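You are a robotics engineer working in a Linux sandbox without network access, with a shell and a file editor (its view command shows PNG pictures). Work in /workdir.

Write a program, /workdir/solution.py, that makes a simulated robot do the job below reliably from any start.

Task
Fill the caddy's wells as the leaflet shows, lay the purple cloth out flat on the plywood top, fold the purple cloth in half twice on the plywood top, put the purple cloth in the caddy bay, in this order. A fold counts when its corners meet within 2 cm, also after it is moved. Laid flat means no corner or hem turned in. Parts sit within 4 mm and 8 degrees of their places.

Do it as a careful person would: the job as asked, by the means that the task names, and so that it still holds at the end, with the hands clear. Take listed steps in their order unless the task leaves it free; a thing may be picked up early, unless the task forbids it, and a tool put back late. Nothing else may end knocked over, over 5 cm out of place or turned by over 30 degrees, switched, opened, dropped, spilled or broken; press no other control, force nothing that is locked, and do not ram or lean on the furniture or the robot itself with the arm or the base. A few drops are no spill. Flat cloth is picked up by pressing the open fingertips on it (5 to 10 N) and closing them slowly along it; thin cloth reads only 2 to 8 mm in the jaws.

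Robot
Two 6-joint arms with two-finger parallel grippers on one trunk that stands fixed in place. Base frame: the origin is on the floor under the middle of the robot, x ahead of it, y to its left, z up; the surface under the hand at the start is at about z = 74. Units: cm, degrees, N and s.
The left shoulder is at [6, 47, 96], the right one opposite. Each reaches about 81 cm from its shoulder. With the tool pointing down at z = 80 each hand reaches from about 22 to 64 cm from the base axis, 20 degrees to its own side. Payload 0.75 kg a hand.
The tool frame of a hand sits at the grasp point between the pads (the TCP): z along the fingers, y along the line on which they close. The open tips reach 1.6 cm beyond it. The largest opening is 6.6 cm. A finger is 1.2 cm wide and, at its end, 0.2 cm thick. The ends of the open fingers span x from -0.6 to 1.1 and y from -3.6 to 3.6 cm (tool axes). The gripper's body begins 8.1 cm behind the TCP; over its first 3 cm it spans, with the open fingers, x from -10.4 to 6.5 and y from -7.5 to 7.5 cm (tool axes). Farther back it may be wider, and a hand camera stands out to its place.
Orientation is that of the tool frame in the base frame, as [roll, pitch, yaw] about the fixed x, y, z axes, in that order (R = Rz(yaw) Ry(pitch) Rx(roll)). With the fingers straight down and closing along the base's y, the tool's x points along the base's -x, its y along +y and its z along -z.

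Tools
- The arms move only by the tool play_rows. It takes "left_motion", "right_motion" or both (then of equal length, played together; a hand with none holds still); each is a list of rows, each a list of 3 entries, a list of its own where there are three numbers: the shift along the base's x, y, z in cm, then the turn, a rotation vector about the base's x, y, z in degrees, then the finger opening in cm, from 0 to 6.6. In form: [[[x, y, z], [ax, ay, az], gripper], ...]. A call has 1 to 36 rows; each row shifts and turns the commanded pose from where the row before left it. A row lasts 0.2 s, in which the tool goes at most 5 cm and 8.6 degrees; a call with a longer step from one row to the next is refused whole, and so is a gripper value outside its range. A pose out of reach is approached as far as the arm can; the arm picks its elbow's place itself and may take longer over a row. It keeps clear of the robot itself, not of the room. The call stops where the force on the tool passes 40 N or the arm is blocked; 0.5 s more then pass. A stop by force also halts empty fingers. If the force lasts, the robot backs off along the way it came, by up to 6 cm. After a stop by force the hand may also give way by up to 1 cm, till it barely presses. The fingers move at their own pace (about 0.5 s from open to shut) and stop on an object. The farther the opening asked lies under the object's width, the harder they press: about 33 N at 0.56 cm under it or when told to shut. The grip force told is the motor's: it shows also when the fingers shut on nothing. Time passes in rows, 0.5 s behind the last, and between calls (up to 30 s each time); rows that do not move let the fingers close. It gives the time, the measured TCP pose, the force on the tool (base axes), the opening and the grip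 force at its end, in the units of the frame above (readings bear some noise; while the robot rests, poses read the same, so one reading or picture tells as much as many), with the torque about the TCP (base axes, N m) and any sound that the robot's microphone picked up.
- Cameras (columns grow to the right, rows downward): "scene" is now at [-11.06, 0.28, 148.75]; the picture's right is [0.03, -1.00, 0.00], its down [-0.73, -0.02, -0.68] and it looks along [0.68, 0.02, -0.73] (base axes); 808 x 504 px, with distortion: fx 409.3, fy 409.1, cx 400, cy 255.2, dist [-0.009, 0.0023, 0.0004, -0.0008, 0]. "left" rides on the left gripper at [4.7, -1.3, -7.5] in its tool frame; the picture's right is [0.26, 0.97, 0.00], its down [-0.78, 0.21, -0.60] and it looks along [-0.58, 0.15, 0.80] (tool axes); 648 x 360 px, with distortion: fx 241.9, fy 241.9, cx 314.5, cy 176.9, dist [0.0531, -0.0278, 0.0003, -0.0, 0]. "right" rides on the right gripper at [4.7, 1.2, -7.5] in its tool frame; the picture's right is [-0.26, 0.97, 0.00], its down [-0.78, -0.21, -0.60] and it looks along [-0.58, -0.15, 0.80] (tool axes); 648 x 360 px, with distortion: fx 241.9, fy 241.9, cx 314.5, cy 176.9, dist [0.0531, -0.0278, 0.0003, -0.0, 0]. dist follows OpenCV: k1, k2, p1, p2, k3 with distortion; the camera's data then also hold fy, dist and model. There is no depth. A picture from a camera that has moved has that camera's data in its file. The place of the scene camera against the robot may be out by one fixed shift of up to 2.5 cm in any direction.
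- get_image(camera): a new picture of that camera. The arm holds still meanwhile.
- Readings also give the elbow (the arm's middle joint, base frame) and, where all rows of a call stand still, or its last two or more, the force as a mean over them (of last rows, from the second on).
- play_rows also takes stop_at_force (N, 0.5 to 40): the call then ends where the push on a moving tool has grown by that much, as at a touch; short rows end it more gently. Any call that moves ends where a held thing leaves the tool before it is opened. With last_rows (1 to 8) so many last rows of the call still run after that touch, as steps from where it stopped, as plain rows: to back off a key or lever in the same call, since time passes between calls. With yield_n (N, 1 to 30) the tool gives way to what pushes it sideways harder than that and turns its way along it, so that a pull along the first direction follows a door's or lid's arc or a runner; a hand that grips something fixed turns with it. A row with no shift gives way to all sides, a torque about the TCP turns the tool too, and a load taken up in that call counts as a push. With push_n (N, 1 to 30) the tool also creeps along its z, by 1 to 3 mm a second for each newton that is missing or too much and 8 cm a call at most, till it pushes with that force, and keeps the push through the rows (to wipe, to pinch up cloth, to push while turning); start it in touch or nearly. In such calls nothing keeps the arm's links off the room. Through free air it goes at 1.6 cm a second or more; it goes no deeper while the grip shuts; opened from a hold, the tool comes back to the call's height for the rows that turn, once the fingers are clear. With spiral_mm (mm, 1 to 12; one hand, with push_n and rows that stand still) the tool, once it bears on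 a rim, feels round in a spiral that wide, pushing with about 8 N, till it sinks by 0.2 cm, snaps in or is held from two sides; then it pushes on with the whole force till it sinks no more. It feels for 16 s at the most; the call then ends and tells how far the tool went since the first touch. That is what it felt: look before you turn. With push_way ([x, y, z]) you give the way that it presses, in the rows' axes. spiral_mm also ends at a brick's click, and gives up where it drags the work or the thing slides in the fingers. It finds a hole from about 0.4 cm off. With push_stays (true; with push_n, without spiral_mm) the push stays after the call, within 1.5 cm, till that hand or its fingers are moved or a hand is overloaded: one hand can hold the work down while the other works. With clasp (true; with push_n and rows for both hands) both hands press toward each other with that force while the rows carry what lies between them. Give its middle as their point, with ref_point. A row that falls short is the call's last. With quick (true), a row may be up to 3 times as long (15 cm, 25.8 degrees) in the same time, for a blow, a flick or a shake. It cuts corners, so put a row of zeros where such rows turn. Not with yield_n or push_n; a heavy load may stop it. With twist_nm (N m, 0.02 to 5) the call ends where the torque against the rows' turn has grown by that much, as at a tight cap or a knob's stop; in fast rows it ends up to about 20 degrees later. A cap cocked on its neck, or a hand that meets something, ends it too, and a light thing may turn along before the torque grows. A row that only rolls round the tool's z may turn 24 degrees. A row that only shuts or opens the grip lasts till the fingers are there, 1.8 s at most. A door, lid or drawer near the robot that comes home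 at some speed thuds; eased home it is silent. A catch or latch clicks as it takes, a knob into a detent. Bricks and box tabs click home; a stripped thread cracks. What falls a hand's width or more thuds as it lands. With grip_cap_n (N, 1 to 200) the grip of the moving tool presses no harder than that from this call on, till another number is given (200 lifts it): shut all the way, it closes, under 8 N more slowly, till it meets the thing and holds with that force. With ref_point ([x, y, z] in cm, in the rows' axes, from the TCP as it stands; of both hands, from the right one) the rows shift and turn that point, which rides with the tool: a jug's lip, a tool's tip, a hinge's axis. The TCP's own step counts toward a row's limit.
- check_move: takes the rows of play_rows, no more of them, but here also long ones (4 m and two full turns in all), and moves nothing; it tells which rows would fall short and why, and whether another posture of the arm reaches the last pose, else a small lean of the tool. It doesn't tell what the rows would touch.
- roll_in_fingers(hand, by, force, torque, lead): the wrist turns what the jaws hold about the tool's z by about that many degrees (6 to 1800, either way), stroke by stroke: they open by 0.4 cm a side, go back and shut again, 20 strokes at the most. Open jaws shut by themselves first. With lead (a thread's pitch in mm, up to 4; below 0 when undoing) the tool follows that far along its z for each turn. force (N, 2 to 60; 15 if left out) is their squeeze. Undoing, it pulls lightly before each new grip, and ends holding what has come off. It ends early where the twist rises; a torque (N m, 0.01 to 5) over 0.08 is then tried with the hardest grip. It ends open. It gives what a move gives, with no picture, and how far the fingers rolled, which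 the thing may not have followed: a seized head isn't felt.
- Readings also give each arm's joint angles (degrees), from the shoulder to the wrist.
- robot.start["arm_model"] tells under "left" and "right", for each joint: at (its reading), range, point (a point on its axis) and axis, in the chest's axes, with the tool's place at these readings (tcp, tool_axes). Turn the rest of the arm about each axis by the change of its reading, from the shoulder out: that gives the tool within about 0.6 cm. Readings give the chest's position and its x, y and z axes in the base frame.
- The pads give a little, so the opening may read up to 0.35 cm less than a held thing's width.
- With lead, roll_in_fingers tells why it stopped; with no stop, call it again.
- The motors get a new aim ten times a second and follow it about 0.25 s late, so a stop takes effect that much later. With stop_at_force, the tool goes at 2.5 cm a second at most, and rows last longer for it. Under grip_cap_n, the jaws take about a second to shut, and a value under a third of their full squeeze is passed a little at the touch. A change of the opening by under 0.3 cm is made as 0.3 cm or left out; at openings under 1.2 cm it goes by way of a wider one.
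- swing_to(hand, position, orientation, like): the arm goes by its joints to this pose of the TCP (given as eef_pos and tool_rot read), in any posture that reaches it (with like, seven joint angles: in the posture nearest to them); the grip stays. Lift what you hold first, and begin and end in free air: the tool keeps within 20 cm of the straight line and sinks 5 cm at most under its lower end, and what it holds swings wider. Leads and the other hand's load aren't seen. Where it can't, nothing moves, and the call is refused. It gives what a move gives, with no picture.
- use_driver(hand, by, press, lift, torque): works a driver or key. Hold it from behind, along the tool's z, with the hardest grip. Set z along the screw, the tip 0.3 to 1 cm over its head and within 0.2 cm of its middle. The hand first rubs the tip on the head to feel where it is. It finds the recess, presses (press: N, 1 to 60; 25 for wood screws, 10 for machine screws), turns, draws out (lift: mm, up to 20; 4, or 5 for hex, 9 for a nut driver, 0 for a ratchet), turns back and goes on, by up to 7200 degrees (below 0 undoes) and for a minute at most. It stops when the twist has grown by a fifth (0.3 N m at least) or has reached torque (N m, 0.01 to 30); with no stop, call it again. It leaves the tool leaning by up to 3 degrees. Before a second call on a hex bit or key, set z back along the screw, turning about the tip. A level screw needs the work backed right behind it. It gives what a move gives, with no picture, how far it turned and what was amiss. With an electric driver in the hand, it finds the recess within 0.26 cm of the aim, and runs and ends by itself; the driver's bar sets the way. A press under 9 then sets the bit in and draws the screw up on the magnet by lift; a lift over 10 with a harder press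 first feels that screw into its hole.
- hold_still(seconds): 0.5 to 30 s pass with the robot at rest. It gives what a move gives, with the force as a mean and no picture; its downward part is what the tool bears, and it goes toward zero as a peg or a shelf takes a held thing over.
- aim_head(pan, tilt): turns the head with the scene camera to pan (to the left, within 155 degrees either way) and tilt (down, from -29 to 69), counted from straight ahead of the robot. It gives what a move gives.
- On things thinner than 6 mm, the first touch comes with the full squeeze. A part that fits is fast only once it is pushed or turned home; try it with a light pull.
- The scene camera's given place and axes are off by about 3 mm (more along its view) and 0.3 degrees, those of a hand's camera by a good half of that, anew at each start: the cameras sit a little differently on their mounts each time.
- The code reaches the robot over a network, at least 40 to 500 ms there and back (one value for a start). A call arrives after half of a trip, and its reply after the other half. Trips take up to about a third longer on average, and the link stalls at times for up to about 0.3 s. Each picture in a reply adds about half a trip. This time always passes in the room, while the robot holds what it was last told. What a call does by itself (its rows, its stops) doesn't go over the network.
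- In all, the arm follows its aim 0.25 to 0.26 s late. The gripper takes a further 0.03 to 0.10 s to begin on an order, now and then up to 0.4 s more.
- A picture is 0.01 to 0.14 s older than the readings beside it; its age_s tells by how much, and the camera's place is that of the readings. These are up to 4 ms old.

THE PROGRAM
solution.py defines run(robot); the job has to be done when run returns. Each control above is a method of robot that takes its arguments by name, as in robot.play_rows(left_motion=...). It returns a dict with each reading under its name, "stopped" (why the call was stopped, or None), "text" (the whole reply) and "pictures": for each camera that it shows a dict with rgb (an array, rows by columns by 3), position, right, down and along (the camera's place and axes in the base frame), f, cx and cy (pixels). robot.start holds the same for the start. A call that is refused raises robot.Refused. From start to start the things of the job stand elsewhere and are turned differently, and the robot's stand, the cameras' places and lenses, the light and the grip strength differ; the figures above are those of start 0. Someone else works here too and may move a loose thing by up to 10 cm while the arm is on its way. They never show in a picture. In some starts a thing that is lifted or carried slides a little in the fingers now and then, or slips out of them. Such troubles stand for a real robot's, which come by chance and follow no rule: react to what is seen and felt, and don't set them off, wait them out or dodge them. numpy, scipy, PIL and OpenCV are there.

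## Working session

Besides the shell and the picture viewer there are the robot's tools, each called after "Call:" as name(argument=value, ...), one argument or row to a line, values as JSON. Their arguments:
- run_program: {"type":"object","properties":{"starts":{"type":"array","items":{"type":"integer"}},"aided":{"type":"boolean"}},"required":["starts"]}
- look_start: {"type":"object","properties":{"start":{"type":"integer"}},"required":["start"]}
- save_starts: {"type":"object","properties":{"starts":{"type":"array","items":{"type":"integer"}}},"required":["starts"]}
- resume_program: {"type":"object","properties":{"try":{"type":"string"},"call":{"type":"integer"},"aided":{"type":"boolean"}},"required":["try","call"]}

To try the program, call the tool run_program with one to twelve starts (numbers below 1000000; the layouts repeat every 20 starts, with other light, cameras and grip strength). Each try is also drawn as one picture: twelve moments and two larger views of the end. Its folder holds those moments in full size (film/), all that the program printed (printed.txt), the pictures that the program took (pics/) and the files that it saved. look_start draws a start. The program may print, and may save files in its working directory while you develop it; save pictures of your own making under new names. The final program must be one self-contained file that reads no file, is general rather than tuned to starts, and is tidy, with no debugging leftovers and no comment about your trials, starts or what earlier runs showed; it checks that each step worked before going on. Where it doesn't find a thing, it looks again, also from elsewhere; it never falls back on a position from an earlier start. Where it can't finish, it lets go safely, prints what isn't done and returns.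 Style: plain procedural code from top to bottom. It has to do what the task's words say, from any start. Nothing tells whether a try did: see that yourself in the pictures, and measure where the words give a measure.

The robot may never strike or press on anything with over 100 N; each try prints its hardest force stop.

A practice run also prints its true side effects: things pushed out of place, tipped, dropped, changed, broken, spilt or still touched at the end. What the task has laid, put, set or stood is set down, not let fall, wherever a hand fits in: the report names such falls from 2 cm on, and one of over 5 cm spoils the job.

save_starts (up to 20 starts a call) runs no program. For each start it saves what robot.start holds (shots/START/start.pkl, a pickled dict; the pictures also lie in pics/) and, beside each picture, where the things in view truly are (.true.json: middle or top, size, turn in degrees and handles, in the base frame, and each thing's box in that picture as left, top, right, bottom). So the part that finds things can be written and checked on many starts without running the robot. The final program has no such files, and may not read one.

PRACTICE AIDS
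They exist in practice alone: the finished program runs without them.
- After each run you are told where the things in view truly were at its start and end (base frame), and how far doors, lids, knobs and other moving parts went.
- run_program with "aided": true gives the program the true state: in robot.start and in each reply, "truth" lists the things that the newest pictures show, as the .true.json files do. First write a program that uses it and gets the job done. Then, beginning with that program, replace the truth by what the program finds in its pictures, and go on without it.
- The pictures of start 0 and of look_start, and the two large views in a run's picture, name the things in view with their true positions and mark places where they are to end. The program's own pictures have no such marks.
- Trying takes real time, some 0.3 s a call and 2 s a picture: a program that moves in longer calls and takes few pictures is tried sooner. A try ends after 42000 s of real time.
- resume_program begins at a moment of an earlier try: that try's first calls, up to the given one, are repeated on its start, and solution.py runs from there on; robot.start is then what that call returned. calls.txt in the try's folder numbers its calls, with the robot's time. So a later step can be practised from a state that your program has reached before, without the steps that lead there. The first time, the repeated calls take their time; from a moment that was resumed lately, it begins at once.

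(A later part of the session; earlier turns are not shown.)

```bash
cd /workdir && cat src/fill.py src/grasp.py
```

```text
# -------------------------------------------------------- filling the wells

LEAFLET_STEPS = (("tin", "blue", "green"), ("red", "teal"), ("white", "orange"))
SURVEY_VIEWS = (((30.0, -22.0, 106.0), -20), ((30.0, -55.0, 106.0), 25))
PART_GRIP = 25


def survey(job):
    """Look over the top with the right hand and the head, and find the caddy and all parts that are not seated."""
    cams = []
    for pos, azimuth in SURVEY_VIEWS:
        cross_to(job, "right", (np.array(pos), tool_rot(azimuth, 4)), FULL_OPEN, rest=1)
        cams.append(hand_look(job, "right"))
    cams.append(scene_look(job))
    track_caddy(job, cams[-1])
    search_parts(job, cams, [name for name in PARTS if name not in job["seated"]])
    note("survey", {name: part_error(job, name, *pose) for name, pose in job["loose"].items()})  # DEV


def track_caddy(job, cam):
    """Follow the caddy in a scene picture, wherever it has been pushed to."""
    hidden = np.zeros(cam["rgb"].shape[:2], np.uint8)
    for name, pose in part_poses(job).items():
        blot_part(hidden, cam, name, *pose, 1)
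    spread = [1e-3] * 6 + [1, 1, 3]
    _, caddy, _, count, share = fit_caddy(dict(cam, hidden=hidden), job["caddy"], spread, (3, 2, 2))
    if share < 0.6 or count < 80:
        _, found, _, more, _ = fit_caddy(cam, search_caddy(cam, job["table"]), spread, (4, 3, 2, 2))
        caddy, count = (found, more) if more > count else (caddy, count)
    note("track caddy", caddy["pos"] - job["caddy"]["pos"], caddy["yaw"], count, share)
    if count >= 80 and (np.linalg.norm(caddy["pos"] - job["caddy"]["pos"]) > 0.3 or abs(caddy["yaw"] - job["caddy"]["yaw"]) > 1):
        job["caddy"] = caddy


def in_view(cam, name, pos, rot):
    """Whether most of a part at this pose would show in the picture."""
    corners = pos + np.vstack([piece_corners(piece) for piece in PARTS[name]]) @ rot.T
    return np.mean(visible(cam, project(cam, corners)) & ((corners - cam["pos"]) @ cam["axes"][2] > 4)) > 0.85


def neighbours_in_place(job, cam, name):
    """Check the loose parts round this one against the picture; False if one of them is not where it was."""
    for other, pose in list(job["loose"].items()):
        near = other != name and np.linalg.norm(pose[0] - job["loose"][name][0]) < 16
        if near and in_view(behind_others(job, cam, other, pose[0]), other, *pose):
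            found = refine_part(job, cam, other, *pose, 1.2)
            if found is None and colour_shares(colour_classes(cam), cam, other, *pose)[1] < 0.5:
                return False
            job["loose"][other] = found or pose
    return True


def approach_part(job, name):
    """Plan a grasp and bring the open hand just short of it, checking the part's place on the way. Gives the plan."""
    for _ in range(3):
        plan, before = plan_transfer(job, name), job["loose"][name]
        if plan is None:
            return None
        tool = grasp_pose(before, plan["grasp"])
        hover = hover_distance(job, tool, tool[0][2] - 1.6)
        cross_to(job, "right", backed(tool, hover), FULL_OPEN, rest=1)
        cam = hand_look(job, "right")
        pose = refine_part(job, cam, name, *before, 1.8)
        if pose is None or not neighbours_in_place(job, cam, name):
            return None
        job["loose"][name] = pose
        if np.linalg.norm(pose[0] - before[0]) < 1.0 and np.linalg.norm(vec_rot(pose[1] @ before[1].T)) < 10:
            break
    plan["width"] = grasp_width(name, plan["grasp"][0], plan["grasp"][2])
    opening = min(plan["width"] + 2 * PICK_SLACK, FULL_OPEN)
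    tool = grasp_pose(pose, plan["grasp"])
    short = next((d for d in np.arange(1.0, hover, 0.5)
                  if part_distance(name, *pose, backed(tool, d)[0] + tool[1] @ TIP) > 0.8), hover)
    for _ in range(3):
        arrive(job, {"right": backed(tool, short)}, 0.3, 2, grips={"right": opening}, step=3.0)
        pose = refine_part(job, hand_look(job, "right"), name, *pose, 0.7)
        if pose is None:
            move(job, "right", [backed(tool, hover)], step=3.0)
            return None
        job["loose"][name] = pose
        tool = grasp_pose(pose, plan["grasp"])
        if np.linalg.norm((tool_pose(job, "right")[0] - backed(tool, short)[0]) @ tool[1][:, :2]) < 0.35:
            break
    note("approached", name, part_error(job, name, *pose))  # DEV
    return plan


def take_part(job, name, plan):
    """Close the fingers on the part and lift it. Gives the load: the part's name and its pose in the tool's axes."""
    pose = job["loose"][name]
    tool = grasp_pose(pose, plan["grasp"])
    stopped = move(job, "right", [tool], step=1.3, rest=2)
    pos, rot = tool_pose(job, "right")
    note("at grasp", (pos - tool[0]) @ tool[1], job["right"]["force"])
    if not stopped and np.linalg.norm(pos - tool[0]) > 0.35:
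        resync(job, ["right"], 0.7)
        move(job, "right", [tool], rest=2)
        pos, rot = tool_pose(job, "right")
        note("at grasp", (pos - tool[0]) @ tool[1], job["right"]["force"])
    if not stopped and np.linalg.norm(pos - tool[0]) < 0.9:
        set_grip(job, "right", 0.0, 2, grip_cap_n=PART_GRIP)
        note("closed", job["right"]["opening"], plan["width"])
        if -0.6 < job["right"]["opening"] - plan["width"] < 0.35:
            held = grasp_pose((np.zeros(3), np.eye(3)), plan["grasp"])
            load = (name, -held[1].T @ held[0] + (tool[0] - pos) @ rot * [1, 0, 1], held[1].T)
            del job["loose"][name]
            move(job, "right", [raised(tool, 3), raised(tool, CARRY_HEIGHT)], step=3.0)
            return load
        set_grip(job, "right", min(plan["width"] + 2 * PICK_SLACK, FULL_OPEN))
    move(job, "right", [backed(tool, hover_distance(job, tool, tool[0][2] - 1.6))], step=2.0)
    return None


def carrying_pose(load, pose):
    """The tool's pose at which the load has this pose."""
    rot = pose[1] @ load[2].T
    return pose[0] - rot @ load[1], rot


def load_pose(job, load):
    pos, rot = tool_pose(job, "right")
    return pos + rot @ load[1], rot @ load[2]


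def measure_load(job, cam, load, doubt):
    """The load's pose in the fingers as this picture shows it."""
    pos, rot = tool_pose(job, "right")
    own = dict(cam, pos=(cam["pos"] - pos) @ rot, axes=cam["axes"] @ rot)
    pivot = float((PAD - load[1]) @ load[2][:, 2])
    spread = [doubt, 0.03, doubt, 0.4, 15 * doubt, 0.4]
    if part_symmetry(load[0]) and pivot > PARTS[load[0]][0][2]:
        spread[3::2] = 0.4 + 3 * np.abs(load[2][::2, 2])
    fits = [fit_part(own, *load, spread, (10, 7, 4, 3, 2), pivot)]
    if fits[0][3] < 0.7:
        fits += [fit_part(own, *load, spread, (10, 7, 4, 3, 2), pivot, [*(load[2][:, 2] * slide), 0, turn, 0])
                 for slide in (-0.8, -0.4, 0, 0.4) for turn in (-16, -8, 0, 8, 16)]
    foot, axes, count, share = max(fits, key=lambda fit: fit[3])
    note("load", load[0], foot - load[1], vec_rot(axes @ load[2].T), count, share, part_error(job, load[0], pos + rot @ foot, rot @ axes))
    return (load[0], foot, axes) if count >= 25 and share > 0.5 else load


def sight_well(job, cam, load):
    """Fit the caddy in a hand picture. Gives the shift by which the hand must aim off, or None if it isn't seen there."""
    hidden = cam["hidden"].copy()
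    for name, pose in (part_poses(job) | {load[0]: load_pose(job, load)}).items():
        blot_part(hidden, cam, name, *pose, 4)
    fitted, caddy, _, count, share = fit_caddy(dict(cam, hidden=hidden), job["caddy"], [0.15] * 3 + [0.4] * 3 + [0.3, 0.3, 1.0])
    well = well_pose(dict(job, caddy=caddy), load[0])[0] + CADDY_HEIGHT * UP
    shift = cam["pos"] + cam["axes"].T @ fitted["axes"] @ (well - fitted["pos"]) - well
    note("well", count, share, "caddy moved", caddy["pos"] - job["caddy"]["pos"], caddy["yaw"], "shift", shift)
    if count < 50 or share < 0.55:
        return None
    job["caddy"] = caddy
    return shift


def still_held(job, plan):
    return abs(job["right"]["opening"] - plan["width"]) < 0.7


def goal_pose(job, name, plan):
    if plan["spot"] is not None:
        return plan["spot"], rot_z(plan["turn"])
    pos, rot = well_pose(job, name)
    return pos, rot @ rot_z(plan["turn"])


def carry_part(job, load, plan):
    """Carry the load to where the camera has it and its goal in view. Gives the load and the aim's shift, as measured."""
    above = raised(carrying_pose(load, goal_pose(job, load[0], plan)), CARRY_HEIGHT - BAY_FLOOR)
    back = above[1][:, 2] * [1, 1, 0] / above[1][2, 2] * CARRY_HEIGHT
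    views = [(above[0] + share * back, above[1]) for share in (1.0, 0.7, 0.4, 0.0)]
    cross_to(job, "right", max(views, key=lambda view: min(0, joint_margin(joints_at(job, "right", *view)))), load=load, rest=1)
    if not still_held(job, plan):
        return None, None
    cam = hand_look(job, "right")
    load = measure_load(job, cam, load, 0.3)
    return load, sight_well(job, cam, load)


def lower_part(job, load, plan, shift):
    """Set the load into its well, feeling for the rim, or down in the bay. Gives whether it has got to the floor."""
    name, in_well = load[0], plan["spot"] is None
    entry = CADDY_HEIGHT - BAY_FLOOR + 0.6 if in_well else 0.8

    def tool_at(height):
        pos, rot = goal_pose(job, name, plan)
        return carrying_pose(load, (pos + shift + height * UP, rot))

    move(job, "right", [tool_at(CARRY_HEIGHT - BAY_FLOOR), tool_at(entry + 2.5)], step=3.5, rest=1)
    for attempt in range(4):
        for _ in range(3):
            arrive(job, {"right": tool_at(entry)}, 0.2 if in_well else 1.0, step=1.2)
            if not still_held(job, plan):
                return False
            cam = hand_look(job, "right")
            load = measure_load(job, cam, load, 0.15)
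            seen = sight_well(job, cam, load) if in_well else None
            shift = shift if seen is None else seen
            pos, rot = tool_pose(job, "right")
            if np.linalg.norm((pos + rot @ load[1] - goal_pose(job, name, plan)[0] - shift)[:2]) < (0.25 if in_well else 1.5):
                break
        note("entry", load_pose(job, load)[0] - goal_pose(job, name, plan)[0] - shift, "true", well_error(job, name))
        feel = {"spiral_mm": 4 + 2 * attempt} if in_well else {}
        play(job, "right", still_rows(0.0, 4), push_n=9 if in_well else 3, push_way=[0, 0, -1], **feel)
        note("pushed", job["time"], job["text"][:330].replace("\n", " "))
        if not still_held(job, plan):
            return False
        load = measure_load(job, hand_look(job, "right"), load, 0.15)
        left = load_pose(job, load)[0] - goal_pose(job, name, plan)[0] - shift
        note("left", left, job["right"]["force"], "true", well_error(job, name))
        if left[2] < 1.0:
            return True
    return False


def release_part(job, plan):
    """Open the fingers a little and draw back along them."""
    set_grip(job, "right", min(plan["width"] + 2 * PLACE_SLACK, FULL_OPEN))
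    tool = tool_pose(job, "right")
    hover = hover_distance(job, tool, tool[0][2] - 1.6)
    move(job, "right", [backed(tool, 0.3 * hover), backed(tool, hover)], step=2.0, rest=1)


def is_seated(job, cam, name, turn):
    """Whether the picture shows the part upright and down in its well."""
    pos, rot = well_pose(job, name)
    cam = behind_others(job, cam, name, pos)
    found, axes, count, share = fit_part(cam, name, pos, rot @ rot_z(turn), [0.3, 0.3, 0.8, 3, 3, 2], (7, 5, 3, 2),
                                         1.5, above=pos[2] + CADDY_HEIGHT)
    note("seated?", name, found - pos, vec_rot(axes @ (rot @ rot_z(turn)).T), count, share, "true", well_error(job, name))
    return count >= 20 and share > 0.45 and np.abs(found - pos).max() < 0.9 and axes[2, 2] > math.cos(math.radians(8))


def transfer_part(job, name):
    """One go at a part: into its well, or to the bay for a better grasp. False if things were not as expected."""
    plan = approach_part(job, name)
    load = plan and take_part(job, name, plan)
    if not load:
        return False
    load, shift = carry_part(job, load, plan)
    down = load is not None and lower_part(job, load, plan, np.zeros(3) if shift is None else shift)
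    release_part(job, plan)
    if down and plan["spot"] is not None:
        job["loose"][name] = goal_pose(job, name, plan)
    elif down and is_seated(job, hand_look(job, "right"), name, plan["turn"]):
        job["seated"].add(name)
    return name in job["seated"] or name in job["loose"]


def fill_wells(job):
    """Put the parts into their wells in the leaflet's order."""
    survey(job)
    for name in [name for step in LEAFLET_STEPS for name in step]:
        for _ in range(4):
            if name in job["seated"]:
                break
            if name not in job["loose"] or not transfer_part(job, name):
                survey(job)
    return len(job["seated"]) == len(PARTS)


# --------------------------------------------------------- planning a grasp

PAD = np.array([0.45, 0.0, 0.5])
AZIMUTHS, TILTS = range(0, 360, 15), (-16, -8, 0, 8, 16, 24, 32, 39, 46, 53, 60)
CARRY_HEIGHT, PICK_SLACK, PLACE_SLACK, REGRASP_COST = 13.0, 0.9, 0.5, 4.0


def grasp_heights(name):
    """Heights over the part's foot at which the pads may hold it: low, high on the body, on the cap."""
    body, length = PARTS[name][0][2], PARTS[name][-1][2]
    low = max(CADDY_HEIGHT - BAY_FLOOR + 1.45, length - 4.8)
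    return [low] + [body - 1.0] * (body - 1.0 > low + 0.5) + [length - 0.55] * (length - 0.55 > body or length < 5)


def grasp_width(name, height, azimuth):
    """The part's width between the pads; None where they would not meet its faces squarely."""
    size = next(piece[0] for piece in PARTS[name] if height < piece[2])
    return size[0] if len(size) == 1 else None if azimuth % 90 else size[azimuth % 180 == 0]


def grasp_pose(pose, grasp):
    """The tool's pose for a grasp (height, tilt, azimuth) of a part that has this pose."""
    rot = pose[1] @ tool_rot(grasp[2], grasp[1])
    return pose[0] + pose[1][:, 2] * grasp[0] - rot @ PAD, rot


def hover_distance(job, pose, lowest):
    """How far the tool has to draw back along its axis for a thing at the height lowest to clear the parts."""
    return min(20.0, (job["table"] + CARRY_HEIGHT - lowest) / max(-pose[1][2, 2], 0.3))


def grasp_costs(job, name, pose, slack, any_turn=False):
    """What each grasp of the part costs at this pose, by height, tilt and azimuth; inf where it can't be done."""
    heights = grasp_heights(name)
    costs = np.full((len(heights), len(TILTS), len(AZIMUTHS)), np.inf)
    for index in np.ndindex(costs.shape):
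        grasp = (heights[index[0]], TILTS[index[1]], AZIMUTHS[index[2]])
        width = grasp_width(name, grasp[0], 90 if any_turn else grasp[2])
        tool = grasp_pose(pose, grasp)
        if width is None or tool[1][2, 2] > -0.45:
            continue
        q = joints_at(job, "right", *tool)
        margin = joint_margin(q)
        if margin < -2.5:
            continue
        hover = hover_distance(job, tool, tool[0][2] - 1.6)
        points = hand_points(min(width + 2 * slack, FULL_OPEN)) @ tool[1].T
        path = np.array([backed(tool, share * hover)[0] for share in (0, 0.15, 0.33, 0.6, 1)] + [tool[0] + h * UP for h in (3, 7, 12)])
        ground = ground_clearance(job, tool[0] + points)
        own = ground if any_turn else part_distance(name, *pose, path[:3, None] + points).min(0)
        fingers, body = np.split(np.minimum(ground, own), [-len(BODY_POINTS)])
        if min(fingers.min(), body.min() - 0.3) < 0.05:
            continue
        around = clearance(job, path[:, None] + points, name).min()
        above = min(joint_margin(joints_at(job, "right", *high)) for high in (backed(tool, hover), raised(tool, CARRY_HEIGHT)))
        posture = 0.02 * abs(grasp[1]) + 0.006 * abs(q[5]) + 0.5 * max(0, 4 - margin) + 0.25 * max(0, -above)
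        costs[index] = (posture + 10 * max(0, 0.3 - fingers.min()) + 3 * max(0, 1.3 - body.min())
                        + 8 * max(0, 1.2 - around) ** 2 + 100 * max(0, 0.15 - around))
    return costs


def seating_costs(job, name):
    """The grasp costs at the part's well, with a liking for low grasps and for those that square the part."""
    costs = grasp_costs(job, name, well_pose(job, name), PLACE_SLACK)
    for row, height in zip(costs, grasp_heights(name)):
        row += 0.4 * height + 5.0 * (part_symmetry(name) > 0 and height > PARTS[name][0][2])
    return costs


def cheapest(name, costs):
    index = np.unravel_index(np.argmin(costs), costs.shape)
    return float(costs[index]), (grasp_heights(name)[index[0]], TILTS[index[1]], AZIMUTHS[index[2]])


def cheapest_transfer(name, here, there):
    """The best grasp that suits both places, and by how much the part ends up turned about its axis."""
    return min((*cheapest(name, here + np.roll(there, -turn // 15, 2)), turn) for turn in range(0, 360, part_symmetry(name) or 15))


def plan_transfer(job, name):
    """How to take a part and where to: into its well, or to the bay for a better grasp. None if there is no way."""
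    pick, seat = grasp_costs(job, name, job["loose"][name], PICK_SLACK), seating_costs(job, name)
    cost, grasp, turn = cheapest_transfer(name, pick, seat)
    plan = {"cost": cost, "grasp": grasp, "turn": turn, "spot": None}
    for spot in ((-5.5, 0.0), (-3.0, 3.5), (-8.0, -3.5)):
        pose = (caddy_point(job["caddy"], *spot, BAY_FLOOR), np.eye(3))
        if plan["cost"] <= pick.min() + seat.min() + REGRASP_COST + 1.0:
            break
        if clearance(job, pose[0][None] + UP, name)[0] < 3.9:
            continue
        stop = grasp_costs(job, name, pose, PICK_SLACK, any_turn=True)
        for turn in AZIMUTHS:
            there = np.roll(stop, -turn // 15, 2)
            cost, grasp = cheapest(name, pick + there)
            cost += REGRASP_COST + cheapest_transfer(name, there, seat)[0]
            if cost < plan["cost"]:
                plan = {"cost": cost, "grasp": grasp, "turn": turn, "spot": pose[0]}
    note("plan", name, plan, "least", pick.min(), seat.min())
    return plan if plan["cost"] < 80 else None
```

```bash
cd /workdir && cat src/caddy.py src/items.py src/room.py src/calib.py
```

```text
# ------------------------------------------------- the caddy and its wells

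CADDY_HALF, CADDY_HEIGHT, BAY_END, BAY_FLOOR, WALL = (16.6, 10.4), 3.0, 3.4, 0.4, 0.6
WELLS = {"tin": ((12.81, 6.42), (5.78,)), "blue": ((13.21, -0.81), (4.67,)), "green": ((13.2, -7.23), (3.97, 4.0)),
         "red": ((6.61, 6.81), (2.8, 5.22)), "teal": ((6.81, 0.79), (3.58,)), "orange": ((6.81, -3.83), (2.68,)),
         "white": ((6.81, -8.14), (4.39, 2.41))}


def line_edges(a, b, normal, step):
    count = max(2, int(np.linalg.norm(np.subtract(b, a)) / step))
    share = (np.arange(count)[:, None] + 0.5) / count
    points = np.array(a, float) + share * np.subtract(b, a)
    return np.hstack([points, np.tile(unit(np.subtract(b, a)), (count, 1)), np.tile(normal, (count, 1))])


def rim_edges(middle, size, z, step):
    """Points round a circle or a rectangle: place, tangent and outward normal in each row."""
    if len(size) == 1:
        turn = np.linspace(0, 2 * np.pi, max(12, int(np.pi * size[0] / step)), endpoint=False)
        out = np.stack([np.cos(turn), np.sin(turn), 0 * turn], 1)
        return np.hstack([at_height(middle, z) + out * size[0] / 2, np.cross(UP, out), out])
    sides = []
    for out in np.array([[1.0, 0, 0], [0, 1, 0], [-1, 0, 0], [0, -1, 0]]):
        along = np.cross(UP, out)
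        half = np.array([size[0], size[1], 0]) / 2
        mid = at_height(middle, z) + out * half
        sides.append(line_edges(mid - along * (half - 0.15), mid + along * (half - 0.15), out, step))
    return np.vstack(sides)


def caddy_edges(caddy, eye, step=0.45):
    """The caddy's edges as seen from eye, with normals that point to the brighter side."""
    turn = rot_z(caddy["yaw"])
    local_eye = turn.T @ (eye - caddy["pos"])
    parts = [rim_edges(middle, size, CADDY_HEIGHT, step) for middle, size in WELLS.values()]
    top = rim_edges((0, 0), 2 * np.array(CADDY_HALF), CADDY_HEIGHT, 1.6 * step)
    facing = np.sum((local_eye - top[:, :3]) * top[:, 6:9], 1) > 0
    foot = top[facing] - [0, 0, CADDY_HEIGHT, 0, 0, 0, 0, 0, 0]
    brow = top[facing & (top[:, 0] > BAY_END)] * [1, 1, 1, 1, 1, 1, -1, -1, -1]
    inner = CADDY_HALF[1] - WALL - 0.3
    parts += [top[~facing], foot, brow,
              line_edges((BAY_END, -inner, CADDY_HEIGHT), (BAY_END, inner, CADDY_HEIGHT), (1, 0, 0), step)]
    edges = np.vstack(parts).reshape(-1, 3, 3) @ turn.T
    edges[:, 0] += caddy["pos"]
    firmness = np.ones(len(edges))
    start = sum(len(part) for part in parts[:-3])
    firmness[start:start + len(foot)] = 0.15
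    return edges.reshape(-1, 9), firmness


def edge_field(cam, blur):
    """Brightness gradients, flattened so that weak and strong edges count alike."""
    level = cv2.GaussianBlur(np.log(grey_of(cam) + 8), (0, 0), blur)
    field = np.dstack([cv2.Sobel(level, cv2.CV_32F, 1, 0), cv2.Sobel(level, cv2.CV_32F, 0, 1)]) * (blur / 8)
    field /= np.linalg.norm(field, axis=2, keepdims=True) + 0.05
    if "hidden" in cam:
        field[cam["hidden"] > 0] = 0
    field[[0, -1]] = 0
    field[:, [0, -1]] = 0
    return field


def coarse_turn(cam, caddy, span):
    """The camera turned, by up to span degrees, to where the caddy's edges match best."""
    edges, _ = caddy_edges(caddy, cam["pos"], 0.9)
    _, normals = edge_pixels(cam, edges)
    field = edge_field(cam, 2.2)
    local = (edges[:, :3] - cam["pos"]) @ cam["axes"].T
    near = local[:, 2] > 0.45 * np.linalg.norm(local, axis=1)
    grid = np.arange(-span, span + 0.01, 0.75)
    turns = np.array([(a, b, c) for a in grid for b in grid for c in (-2.5, 0, 2.5)])
    turned = np.einsum("kij,nj->kni", Rotation.from_rotvec(turns, degrees=True).as_matrix(), local[near])
    pixels = project(dict(cam, pos=np.zeros(3), axes=np.eye(3)), turned)
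    score = np.sum(sample(field, pixels) * normals[near], (1, 2)) * (1 - 0.1 * np.sum(turns ** 2, 1) / span ** 2)
    return dict(cam, axes=rot_vec(turns[np.argmax(score)]) @ cam["axes"])


def shifted_caddy(caddy, change):
    return {"pos": caddy["pos"] + [change[0], change[1], 0], "yaw": caddy["yaw"] + change[2]}


def caddy_point(caddy, x, y, z=0.0):
    return caddy["pos"] + rot_z(caddy["yaw"]) @ np.array([x, y, z], float)


def fit_caddy(cam, caddy, spread, reaches=(7, 5, 3, 2, 2), start=None):
    """Lay the caddy's model on the picture by moving the camera (6 values) and the caddy (3), within spread.

    Gives the camera, the caddy, the camera's information matrix, how many edge points agree, and their share."""
    grey = grey_of(cam)
    prior = np.diag(1 / np.asarray(spread, float) ** 2)
    change = np.zeros(9)
    if start is not None:
        change[:6] = np.r_[start["pos"] - cam["pos"], vec_rot(start["axes"].T @ cam["axes"])]
    for reach in reaches:
        now, placed = moved(cam, change[:6]), shifted_caddy(caddy, change[6:])
        edges, firmness = caddy_edges(placed, now["pos"])
        pixels, normals = edge_pixels(now, edges)
        use = visible(cam, pixels) & ((edges[:, :3] - now["pos"]) @ now["axes"][2] > 3)
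        if use.sum() < 20:
            return cam, caddy, np.zeros((6, 6)), 0, 0.0
        steps, values = profiles(grey, pixels[use], normals[use], reach)
        offset, height = best_peak(steps, values[:, 4:] - values[:, :-4])
        contrast = height / (values.min(1) + 10)
        weights = firmness[use] * np.clip((contrast - 0.04) / 0.15, 0, 1)
        local = (edges[use, :3] - placed["pos"]) @ rot_z(placed["yaw"])

        def pixels_of(c):
            trial = shifted_caddy(caddy, c[6:])
            return project(moved(cam, c[:6]), trial["pos"] + local @ rot_z(trial["yaw"]).T)

        change, gained, miss = solve_edges(pixels_of, change, pixels[use] + normals[use] * offset[:, None],
                                           normals[use], weights, prior, np.zeros(9), 0.45 * reach)
    agree = (np.abs(miss) < 0.8) & (contrast > 0.06)
    return (moved(cam, change[:6]), shifted_caddy(caddy, change[6:]), gained[:6, :6],
            int(agree.sum()), float(agree.mean()))


def top_view(cam, image, x_range, y_range, z, cell):
    """The image resampled on a level plane: rows run along x, columns along y."""
    xs, ys = np.arange(*x_range, cell), np.arange(*y_range, cell)
    grid = np.stack(np.meshgrid(xs, ys, [z], indexing="ij"), -1)[:, :, 0]
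    pixels = project(cam, grid).astype(np.float32)
    return cv2.remap(image, pixels, None, cv2.INTER_LINEAR, borderMode=cv2.BORDER_REPLICATE), grid, pixels


def search_caddy(cam, table_z):
    """Rough place of the caddy: a dark slab with bright sides, then its edges."""
    cell = 0.5
    grey, grid, _ = top_view(cam, grey_of(cam), (5, 100), (-70, 60), table_z + CADDY_HEIGHT, cell)
    dark = np.clip(2.4 - 3 * grey / np.median(grey[grid[..., 0] > 25]), -1, 1).astype(np.float32)
    u, v = np.meshgrid(np.arange(-20, 20.1, cell), np.arange(-20, 20.1, cell), indexing="ij")
    best = (-np.inf,)
    for yaw in range(-40, 41, 5):
        x, y = np.tensordot(rot_z(-yaw)[:2, :2], np.stack([u, v]), 1)
        beyond = np.maximum(np.abs(x) - CADDY_HALF[0], np.abs(y) - CADDY_HALF[1])
        slab = (x > -6) * ((beyond < 0) * 0.5 - ((beyond > 0.5) & (beyond < 3)))
        score = cv2.matchTemplate(dark, slab.astype(np.float32), cv2.TM_CCORR)
        i, j = np.unravel_index(np.argmax(score), score.shape)
        best = max(best, (score[i, j], yaw, i + len(u) // 2, j + len(u) // 2))
    rough = {"pos": at_height(grid[best[2], best[3]], table_z), "yaw": float(best[1])}
    field = edge_field(cam, 1.3)
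    steps = np.arange(-2.4, 2.41, 0.3)
    shifts = np.array([(a, b, 0) for a in steps for b in steps])
    best = (-np.inf,)
    for turn in np.arange(-6, 6.1, 2):
        edges, _ = caddy_edges(shifted_caddy(rough, (0, 0, turn)), cam["pos"], 0.9)
        _, normals = edge_pixels(cam, edges)
        score = np.sum(sample(field, project(cam, edges[:, :3] + shifts[:, None])) * normals, (1, 2))
        best = max(best, (score.max(), *shifts[np.argmax(score), :2], turn))
    return shifted_caddy(rough, best[1:])


# --------------------------------------------------------------- the parts

# Each part is a stack of pieces: (diameter or two side lengths, foot, top, radius of the edges).
PARTS = {"tin": [((5.6,), 0.0, 3.75, 0.17), ((5.62,), 3.75, 4.8, 0.05)],
         "blue": [((4.48,), 0.0, 9.2, 0.2), ((4.18,), 9.2, 11.2, 0.14)],
         "green": [((3.8, 3.8), 0.0, 7.25, 0.4), ((2.1,), 7.25, 9.2, 0.08)],
         "red": [((2.6, 5.0), 0.0, 7.82, 0.38), ((2.1,), 7.82, 9.8, 0.1)],
         "teal": [((3.39,), 0.0, 8.0, 0.22), ((2.1,), 8.0, 10.0, 0.12)],
         "orange": [((2.48,), 0.0, 4.8, 0.2), ((2.1,), 4.8, 6.8, 0.08)],
         "white": [((4.2, 2.2), 0.0, 5.8, 0.33)]}


def piece_distance(piece, local):
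    """Signed distance from points, in the part's own axes, to one piece of it."""
    size, foot, top, _ = piece
    rise = np.abs(local[..., 2] - (foot + top) / 2) - (top - foot) / 2
    if len(size) == 1:
        gaps = np.stack([np.hypot(local[..., 0], local[..., 1]) - size[0] / 2, rise], -1)
    else:
        gaps = np.stack([np.abs(local[..., 0]) - size[0] / 2, np.abs(local[..., 1]) - size[1] / 2, rise], -1)
    return np.linalg.norm(np.maximum(gaps, 0), axis=-1) + np.minimum(gaps.max(-1), 0)


def piece_corners(piece):
    size, foot, top, _ = piece
    if len(size) == 1:
        ring = [direction(turn) * size[0] / 2 for turn in range(0, 360, 20)]
    else:
        ring = [(a * size[0] / 2, b * size[1] / 2) for a in (-1, 1) for b in (-1, 1)]
    return np.array([at_height(point, z) for point in ring for z in (foot, top)])


def piece_outline(piece, eye, step):
    """The outline of one piece, and its top rim if that is sharp, as seen from eye, with outward normals."""
    size, foot, top, radius = piece
    core = np.array(size) - 2 * radius
    low, high = foot + radius, top - radius
    found = []
    for z, way in ((low, -1), (high, 1)):
        rim = rim_edges((0, 0), core, z, step)
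        side_seen = np.sum((eye - rim[:, :3]) * rim[:, 6:9], 1) > 0
        rim[:, 8] = way
        found.append(rim[side_seen != (way * (eye[2] - z) > 0)])
    if radius < 0.06 and eye[2] > high:
        found.append(rim[side_seen] * [1, 1, 1, 1, 1, 1, 1, 1, -1])
    if len(size) == 1:
        spread = math.degrees(math.acos(min(1.0, core[0] / 2 / max(math.hypot(eye[0], eye[1]), 1e-6))))
        posts = [direction(heading(eye) + side * spread) * core[0] / 2 for side in (-1, 1) if spread > 0]
    else:
        posts = [np.array([a, b]) * core / 2 for a in (-1, 1) for b in (-1, 1)
                 if (a * eye[0] > core[0] / 2) != (b * eye[1] > core[1] / 2)]
    found += [line_edges(at_height(post, low), at_height(post, high), at_height(unit(post), 0), step) for post in posts]
    edges = np.vstack(found)
    normal = np.cross(edges[:, 3:6], eye - edges[:, :3])
    normal *= (np.sign(np.sum(normal * edges[:, 6:9], 1)) / np.linalg.norm(normal, axis=1))[:, None]
    return np.hstack([edges[:, :3] + radius * normal, edges[:, 3:6], normal])


def part_outline(name, pos, rot, eye, step=0.25):
    """The visible outlines of a part's pieces, in the base frame."""
    eye = rot.T @ (eye - pos)
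    pieces = PARTS[name]
    found = []
    for piece in pieces:
        edges = piece_outline(piece, eye, step)
        way = eye - edges[:, :3]
        way /= np.linalg.norm(way, axis=1, keepdims=True)
        sight = edges[:, None, :3] + way[:, None] * np.arange(0.1, 9, 0.3)[:, None]
        for other in pieces:
            if other is not piece:
                keep = piece_distance(other, sight).min(1) > -0.02
                edges, sight = edges[keep], sight[keep]
        found.append(edges)
    edges = np.vstack(found).reshape(-1, 3, 3) @ rot.T
    edges[:, 0] += pos
    return edges.reshape(-1, 9)


def blot_part(mask, cam, name, pos, rot, grow=0):
    for piece in PARTS[name]:
        blot(mask, cam, pos + piece_corners(piece) @ rot.T, grow)


def fit_part(cam, name, pos, rot, spread, reaches=(6, 4, 2.5, 2), pivot=0.0, start=None, above=-np.inf):
    """Lay a part's outline on the picture by a shift and a turn about its axis' point at height pivot.

    Outline points below the height above are left out. Gives its pose, the number of outline points that agree and their share."""
    colours = cv2.GaussianBlur(cam["rgb"].astype(np.float32), (0, 0), 0.6)
    prior = np.diag(1 / np.asarray(spread, float) ** 2)

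    def placed(c):
        turned = rot_vec(c[3:]) @ rot
        return pos + c[:3] + (rot - turned)[:, 2] * pivot, turned

    change = np.zeros(6) if start is None else np.array(start, float)
    for reach in reaches:
        now_pos, now_rot = placed(change)
        edges = part_outline(name, now_pos, now_rot, cam["pos"])
        pixels, normals = edge_pixels(cam, edges)
        use = visible(cam, pixels) & (edges[:, 2] > above) & ((edges[:, :3] - cam["pos"]) @ cam["axes"][2] > 1.5)
        if use.sum() < 12:
            return pos, rot, 0, 0.0
        steps, values = profiles(colours, pixels[use], normals[use], reach)
        offset, height = best_peak(steps, np.linalg.norm(values[:, 4:] - values[:, :-4], axis=2))
        contrast = height / (np.linalg.norm(values, axis=2).mean(1) + 20)
        weights = np.clip((contrast - 0.04) / 0.15, 0, 1) * 0.5
        local = (edges[use, :3] - now_pos) @ now_rot

        def pixels_of(c):
            trial_pos, trial_rot = placed(c)
            return project(cam, trial_pos + local @ trial_rot.T)

        change, _, miss = solve_edges(pixels_of, change, pixels[use] + normals[use] * offset[:, None],
                                      normals[use], weights, prior, np.zeros(6), 0.5 * reach)
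    agree = (np.abs(miss) < 1.0) & (contrast > 0.08)
    fit_part.last = (edges[use], pixels[use] + normals[use] * offset[:, None], normals[use], weights, miss)  # DEV
    return *placed(change), int(agree.sum()), float(agree.mean())


# ------------------------------------------- the top and what stands on it

LEAFLET_HEIGHT, LEAFLET_LEAN = 26.0, 23.0
PLATFORM = ((-40.0, -80.0, 0.0), (20.0, 80.0, 83.0))


def beside_caddy(job):
    """Points of the top that lie to both sides of the caddy."""
    local = lattice(np.arange(-8, 17), np.r_[-28:-12, 13:29], [0])
    return job["caddy"]["pos"] + local @ rot_z(job["caddy"]["yaw"]).T


def largest_patch(mask):
    count, labels, stats, _ = cv2.connectedComponentsWithStats(mask.astype(np.uint8))
    return labels == 1 + np.argmax(stats[1:, cv2.CC_STAT_AREA]) if count > 1 else labels > 0


def caddy_mask(job, cam):
    mask = np.zeros(cam["rgb"].shape[:2], np.uint8)
    corners = lattice([-1, 1], [-1, 1], [0, 1]) * [*CADDY_HALF, CADDY_HEIGHT]
    blot(mask, cam, job["caddy"]["pos"] + corners @ rot_z(job["caddy"]["yaw"]).T, 2)
    return mask > 0


def find_top(job, cam):
    """The corners of the visible top, anticlockwise, and the two ends of the leaflet's foot."""
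    cell, first = 0.5, np.array([10.0, -90.0])
    classes = colour_classes(cam)
    classes[caddy_mask(job, cam)] = UNSEEN
    pixels = top_view(cam, classes, (first[0], 120), (first[1], 100), job["table"], cell)[2]
    classes = cv2.remap(classes, pixels, None, cv2.INTER_NEAREST, borderValue=UNSEEN)
    wood = cv2.morphologyEx((classes == WOOD).astype(np.uint8), cv2.MORPH_OPEN, np.ones((9, 9)))
    count, labels, stats, _ = cv2.connectedComponentsWithStats(wood)
    areas = stats[:, cv2.CC_STAT_AREA] * (np.arange(count) > 0)
    if areas.max() * cell ** 2 < 1000:
        return False
    hull = cv2.approxPolyDP(cv2.convexHull(np.argwhere((areas > 0.15 * areas.max())[labels]).astype(np.int32)), 2.0, True)[:, 0]
    job["top"] = first + cell * hull
    covered = cv2.fillConvexPoly(np.zeros_like(wood), hull[:, ::-1], 1) & (1 - wood) & ~np.isin(classes, (UNSEEN, PURPLE))
    sheet = largest_patch(cv2.morphologyEx(covered, cv2.MORPH_OPEN, np.ones((5, 23))))
    columns = np.flatnonzero(sheet.any(0))
    rows = np.argmax(sheet[:, columns], 0)
    clear = (classes[rows - 2, columns] == WOOD) & np.isin(classes[rows + 2, columns], (GREY, PALE))
    job["leaflet"] = None
    if sheet.sum() * cell ** 2 > 200 and clear.sum() > 12:
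        far = int(np.percentile(np.argwhere(sheet)[:, 0], 85))
        sides = [at_height(first + cell * np.array([far, column]), job["table"]) for column in np.flatnonzero(sheet[far])[[0, -1]]]
        job["leaflet"] = leaflet_foot(cam, first + cell * np.c_[rows, columns][clear], sides)
    return True


def leaflet_foot(cam, points, sides):
    """The ends of the leaflet's foot, from points on it and from where its two sides cover the top."""
    agreeing = [np.abs(turned(points - point, -yaw)[:, 0]) < 0.6 for point in points[::2] for yaw in range(-40, 41, 2)]
    points = points[max(agreeing, key=np.sum)]
    middle = at_height(points.mean(0), sides[0][2])
    along = unit([np.polyfit(points[:, 1], points[:, 0], 1)[0], 1, 0])
    normal = np.cross(along, UP) - UP * math.tan(math.radians(LEAFLET_LEAN))
    hits = [cam["pos"] + (side - cam["pos"]) * (normal @ (middle - cam["pos"])) / (normal @ (side - cam["pos"])) for side in sides]
    return np.array([middle + along * (along @ (hit - middle)) for hit in hits])[:, :2]


def inside_top(job, points):
    """How far inside the top's edges the points lie."""
    sides = np.roll(job["top"], -1, 0) - job["top"]
    inward = turned(sides / np.linalg.norm(sides, axis=1, keepdims=True), 90)
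    return np.min(points[..., :2] @ inward.T - np.sum(inward * job["top"], 1), axis=-1)


def leaflet_distance(job, points):
    """Distance to the leaflet, which leans back from its foot."""
    if job["leaflet"] is None:
        return np.full(points.shape[:-1], np.inf)
    right, left = job["leaflet"]
    local = (points - at_height(right, job["table"])) @ rot_z(heading(left - right) - 90)
    local[..., 0] -= np.clip(local[..., 2], 0, LEAFLET_HEIGHT) * math.tan(math.radians(LEAFLET_LEAN))
    return box_distance(local, (0, -0.5, -5), (22, np.linalg.norm(left - right) + 0.5, LEAFLET_HEIGHT))


def caddy_local(job, points):
    return (points - job["caddy"]["pos"]) @ rot_z(job["caddy"]["yaw"])


def bay_distance(local):
    return box_distance(local, (WALL - CADDY_HALF[0], WALL - CADDY_HALF[1], BAY_FLOOR), (BAY_END, CADDY_HALF[1] - WALL, 50))


def caddy_distance(job, points):
    local = caddy_local(job, points)
    return np.maximum(box_distance(local, (-CADDY_HALF[0], -CADDY_HALF[1], -5), (*CADDY_HALF, CADDY_HEIGHT)),
                      -bay_distance(local))


def well_pose(job, name):
    return caddy_point(job["caddy"], *WELLS[name][0], BAY_FLOOR), rot_z(job["caddy"]["yaw"])


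def part_poses(job, without=None):
    """Where each part that is known stands or lies."""
    poses = job["loose"] | {name: well_pose(job, name) for name in job["seated"]}
    return {name: pose for name, pose in poses.items() if name != without}


def part_distance(name, pos, rot, points):
    local = (points - pos) @ rot
    return np.min([piece_distance(piece, local) for piece in PARTS[name]], 0)


def clearance(job, points, without=None):
    """The distance from each point to the nearest thing, the top and the caddy left out."""
    points = np.asarray(points, np.float32)
    least = np.minimum(leaflet_distance(job, points) - 0.7, box_distance(points, *PLATFORM) - 0.5)
    for name, (pos, rot) in part_poses(job, without).items():
        middle = pos + rot[:, 2] * PARTS[name][-1][2] / 2
        near = np.sum((points - middle.astype(np.float32)) ** 2, -1) < 10.0 ** 2
        least[near] = np.minimum(least[near], part_distance(name, pos, rot, points[near]))
    return np.minimum(least, 4.0)


def ground_clearance(job, points):
    return np.minimum(points[..., 2] - job["table"], caddy_distance(job, points))


# A finger at several depths along the tool's z: the span of its x, and its thickness.
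FINGER_SECTIONS = [(1.6, 0.1, 1.1, 0.25), (0.6, -0.3, 1.3, 0.55), (-0.5, -0.6, 1.5, 0.9), (-1.7, -0.6, 1.8, 1.3),
                   (-3.0, -0.6, 2.1, 1.75), (-4.5, -0.6, 2.7, 2.3), (-6.3, -1.2, 2.9, 2.7)]
BODY_POINTS = np.vstack([
    lattice([-3, 0, 3], np.linspace(-7.5, 7.5, 9), [-8.1]), lattice([-3, 3], [-7.5, -4, 4, 7.5], [-11]),
    lattice([-3.5, 3.5], [-3.5, 0, 3.5], [-15, -20]),
    *[lattice([x], [-2.6, 0, 2.6], [z]) for x, z in ((3.7, -7.6), (5.6, -6.4), (6.6, -8.3), (6.0, -10.5))],
    *[lattice([x], [-2.8, 0, 2.8], [z]) for x, z in ((-5.5, -9), (-8, -8.5), (-10.4, -9.3), (-13, -11), (-16, -12.5), (-16, -15))]])


def hand_points(opening):
    """Points on the hand's surface, in the tool's axes."""
    finger = np.vstack([lattice(np.linspace(low, high, 3), [opening / 2, opening / 2 + thickness], [z])
                        for z, low, high, thickness in FINGER_SECTIONS])
    return np.vstack([finger, finger * [1, -1, 1], BODY_POINTS])


# ------------------------------------------ fitting the arms to the caddy

# Views of the caddy for an arm: turn from the line shoulder-caddy, tilt of the tool, distance of the camera.
CALIBRATION_VIEWS = [(0, 12, 29), (-65, 8, 26), (-35, 32, 23), (0, 40, 31), (35, 32, 23), (65, 8, 26)]


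def find_caddy(job):
    """Find the caddy, the top and the leaflet in the scene picture, trying other head poses if need be."""
    for pan, tilt in ((0, 49), (-12, 45), (12, 54), (0, 40)):
        take_readings(job, job["robot"].aim_head(pan=pan, tilt=tilt))
        job["scene_error"] = np.zeros(6)
        cam = scene_look(job)
        fitted, caddy, _, count, share = fit_caddy(cam, search_caddy(cam, job["table"]),
                                                   [0.01, 0.01, 1.5, 0.3, 0.3, 0.01, 3, 3, 5], (4, 3, 2, 2))
        note("caddy", caddy["pos"], caddy["yaw"], count, share)
        if count > 120 and share > 0.6:
            job["caddy"] = caddy
            job["scene_error"] = np.r_[fitted["pos"] - cam["pos"], vec_rot(fitted["axes"].T @ cam["axes"])]
            job["light"]["scene"] = fitted["light"] = light_of(fitted, beside_caddy(job))
            if fitted["light"] and find_top(job, fitted):
                return True
    return False


def add_sighting(job, cam, settled):
    """Fit the hand's camera to the caddy it sees, and the arm's errors to all such fits."""
    arm = job[cam["hand"]]
    spread = [0.6] * 3 + [1.5] * 3 if settled else [1.8] * 3 + [4.0] * 3
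    start = coarse_turn(cam, job["caddy"], 3.0 if settled else 10.5)
    fitted, _, information, count, share = fit_caddy(cam, job["caddy"], spread + [1e-3] * 3, start=start)
    if count < 150 or share < 0.65:
        note("no sighting", count, share)
        return False
    doubt = 0.3 * np.linalg.inv(information + 1e-3 * np.eye(6)) + np.diag([0.02] * 3 + [0.05] * 3) ** 2
    sightings = arm["sightings"] + [(cam["q"], fitted["pos"], fitted["axes"], np.linalg.cholesky(np.linalg.inv(doubt)).T)]
    errors, misses = fit_errors(cam["hand"], arm["errors"], arm["mount"], sightings)
    note("sighting", count, share, "shift", fitted["pos"] - cam["pos"], "misses", misses.round(1))
    if misses.max() > 7:
        return False
    arm.update(errors=errors, sightings=sightings)
    return True


def calibration_pose(job, hand, swing, tilt, distance):
    """The reachable pose, high over the parts, that is nearest to the wanted view of the caddy."""
    target = caddy_point(job["caddy"], 6, 0, CADDY_HEIGHT)
    toward = heading(target - SHOULDER[hand])
    best = (np.inf, None)
    for share in (1.0, 0.8, 0.6, 0.4):
        for more_tilt in (0, 7, 14, 21, 28):
            for farther in (0, 3, 6, 10, 15):
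                pos, rot = viewing_pose(job, hand, target, distance + farther,
                                        tool_rot(toward + swing * share, tilt + more_tilt))
                cost = 30 * (1 - share) + 0.5 * more_tilt + farther
                if (cost < best[0] and pos[2] > job["table"] + 18 and 23 < pos[0] < target[0] + 7
                        and joint_margin(joints_at(job, hand, pos, rot)) > 3):
                    best = (cost, (pos, rot))
    return best[1]


def calibrate(job, hand):
    """Look at the caddy from several sides to learn where the hand truly is."""
    lights = []
    for view in CALIBRATION_VIEWS:
        pose = calibration_pose(job, hand, *view)
        if pose is not None:
            cross_to(job, hand, pose, FULL_OPEN, rest=2)
            cam = hand_look(job, hand)
            add_sighting(job, cam, len(job[hand]["sightings"]) >= 3)
            lights.append(light_of(placed_camera(job, cam), beside_caddy(job)))
    lights = [light for light in lights if light]
    if lights:
        job["light"][hand] = (np.median([light[0] for light in lights], 0), np.median([light[1] for light in lights]))
    return len(job[hand]["sightings"]) >= 3 and bool(lights)
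```

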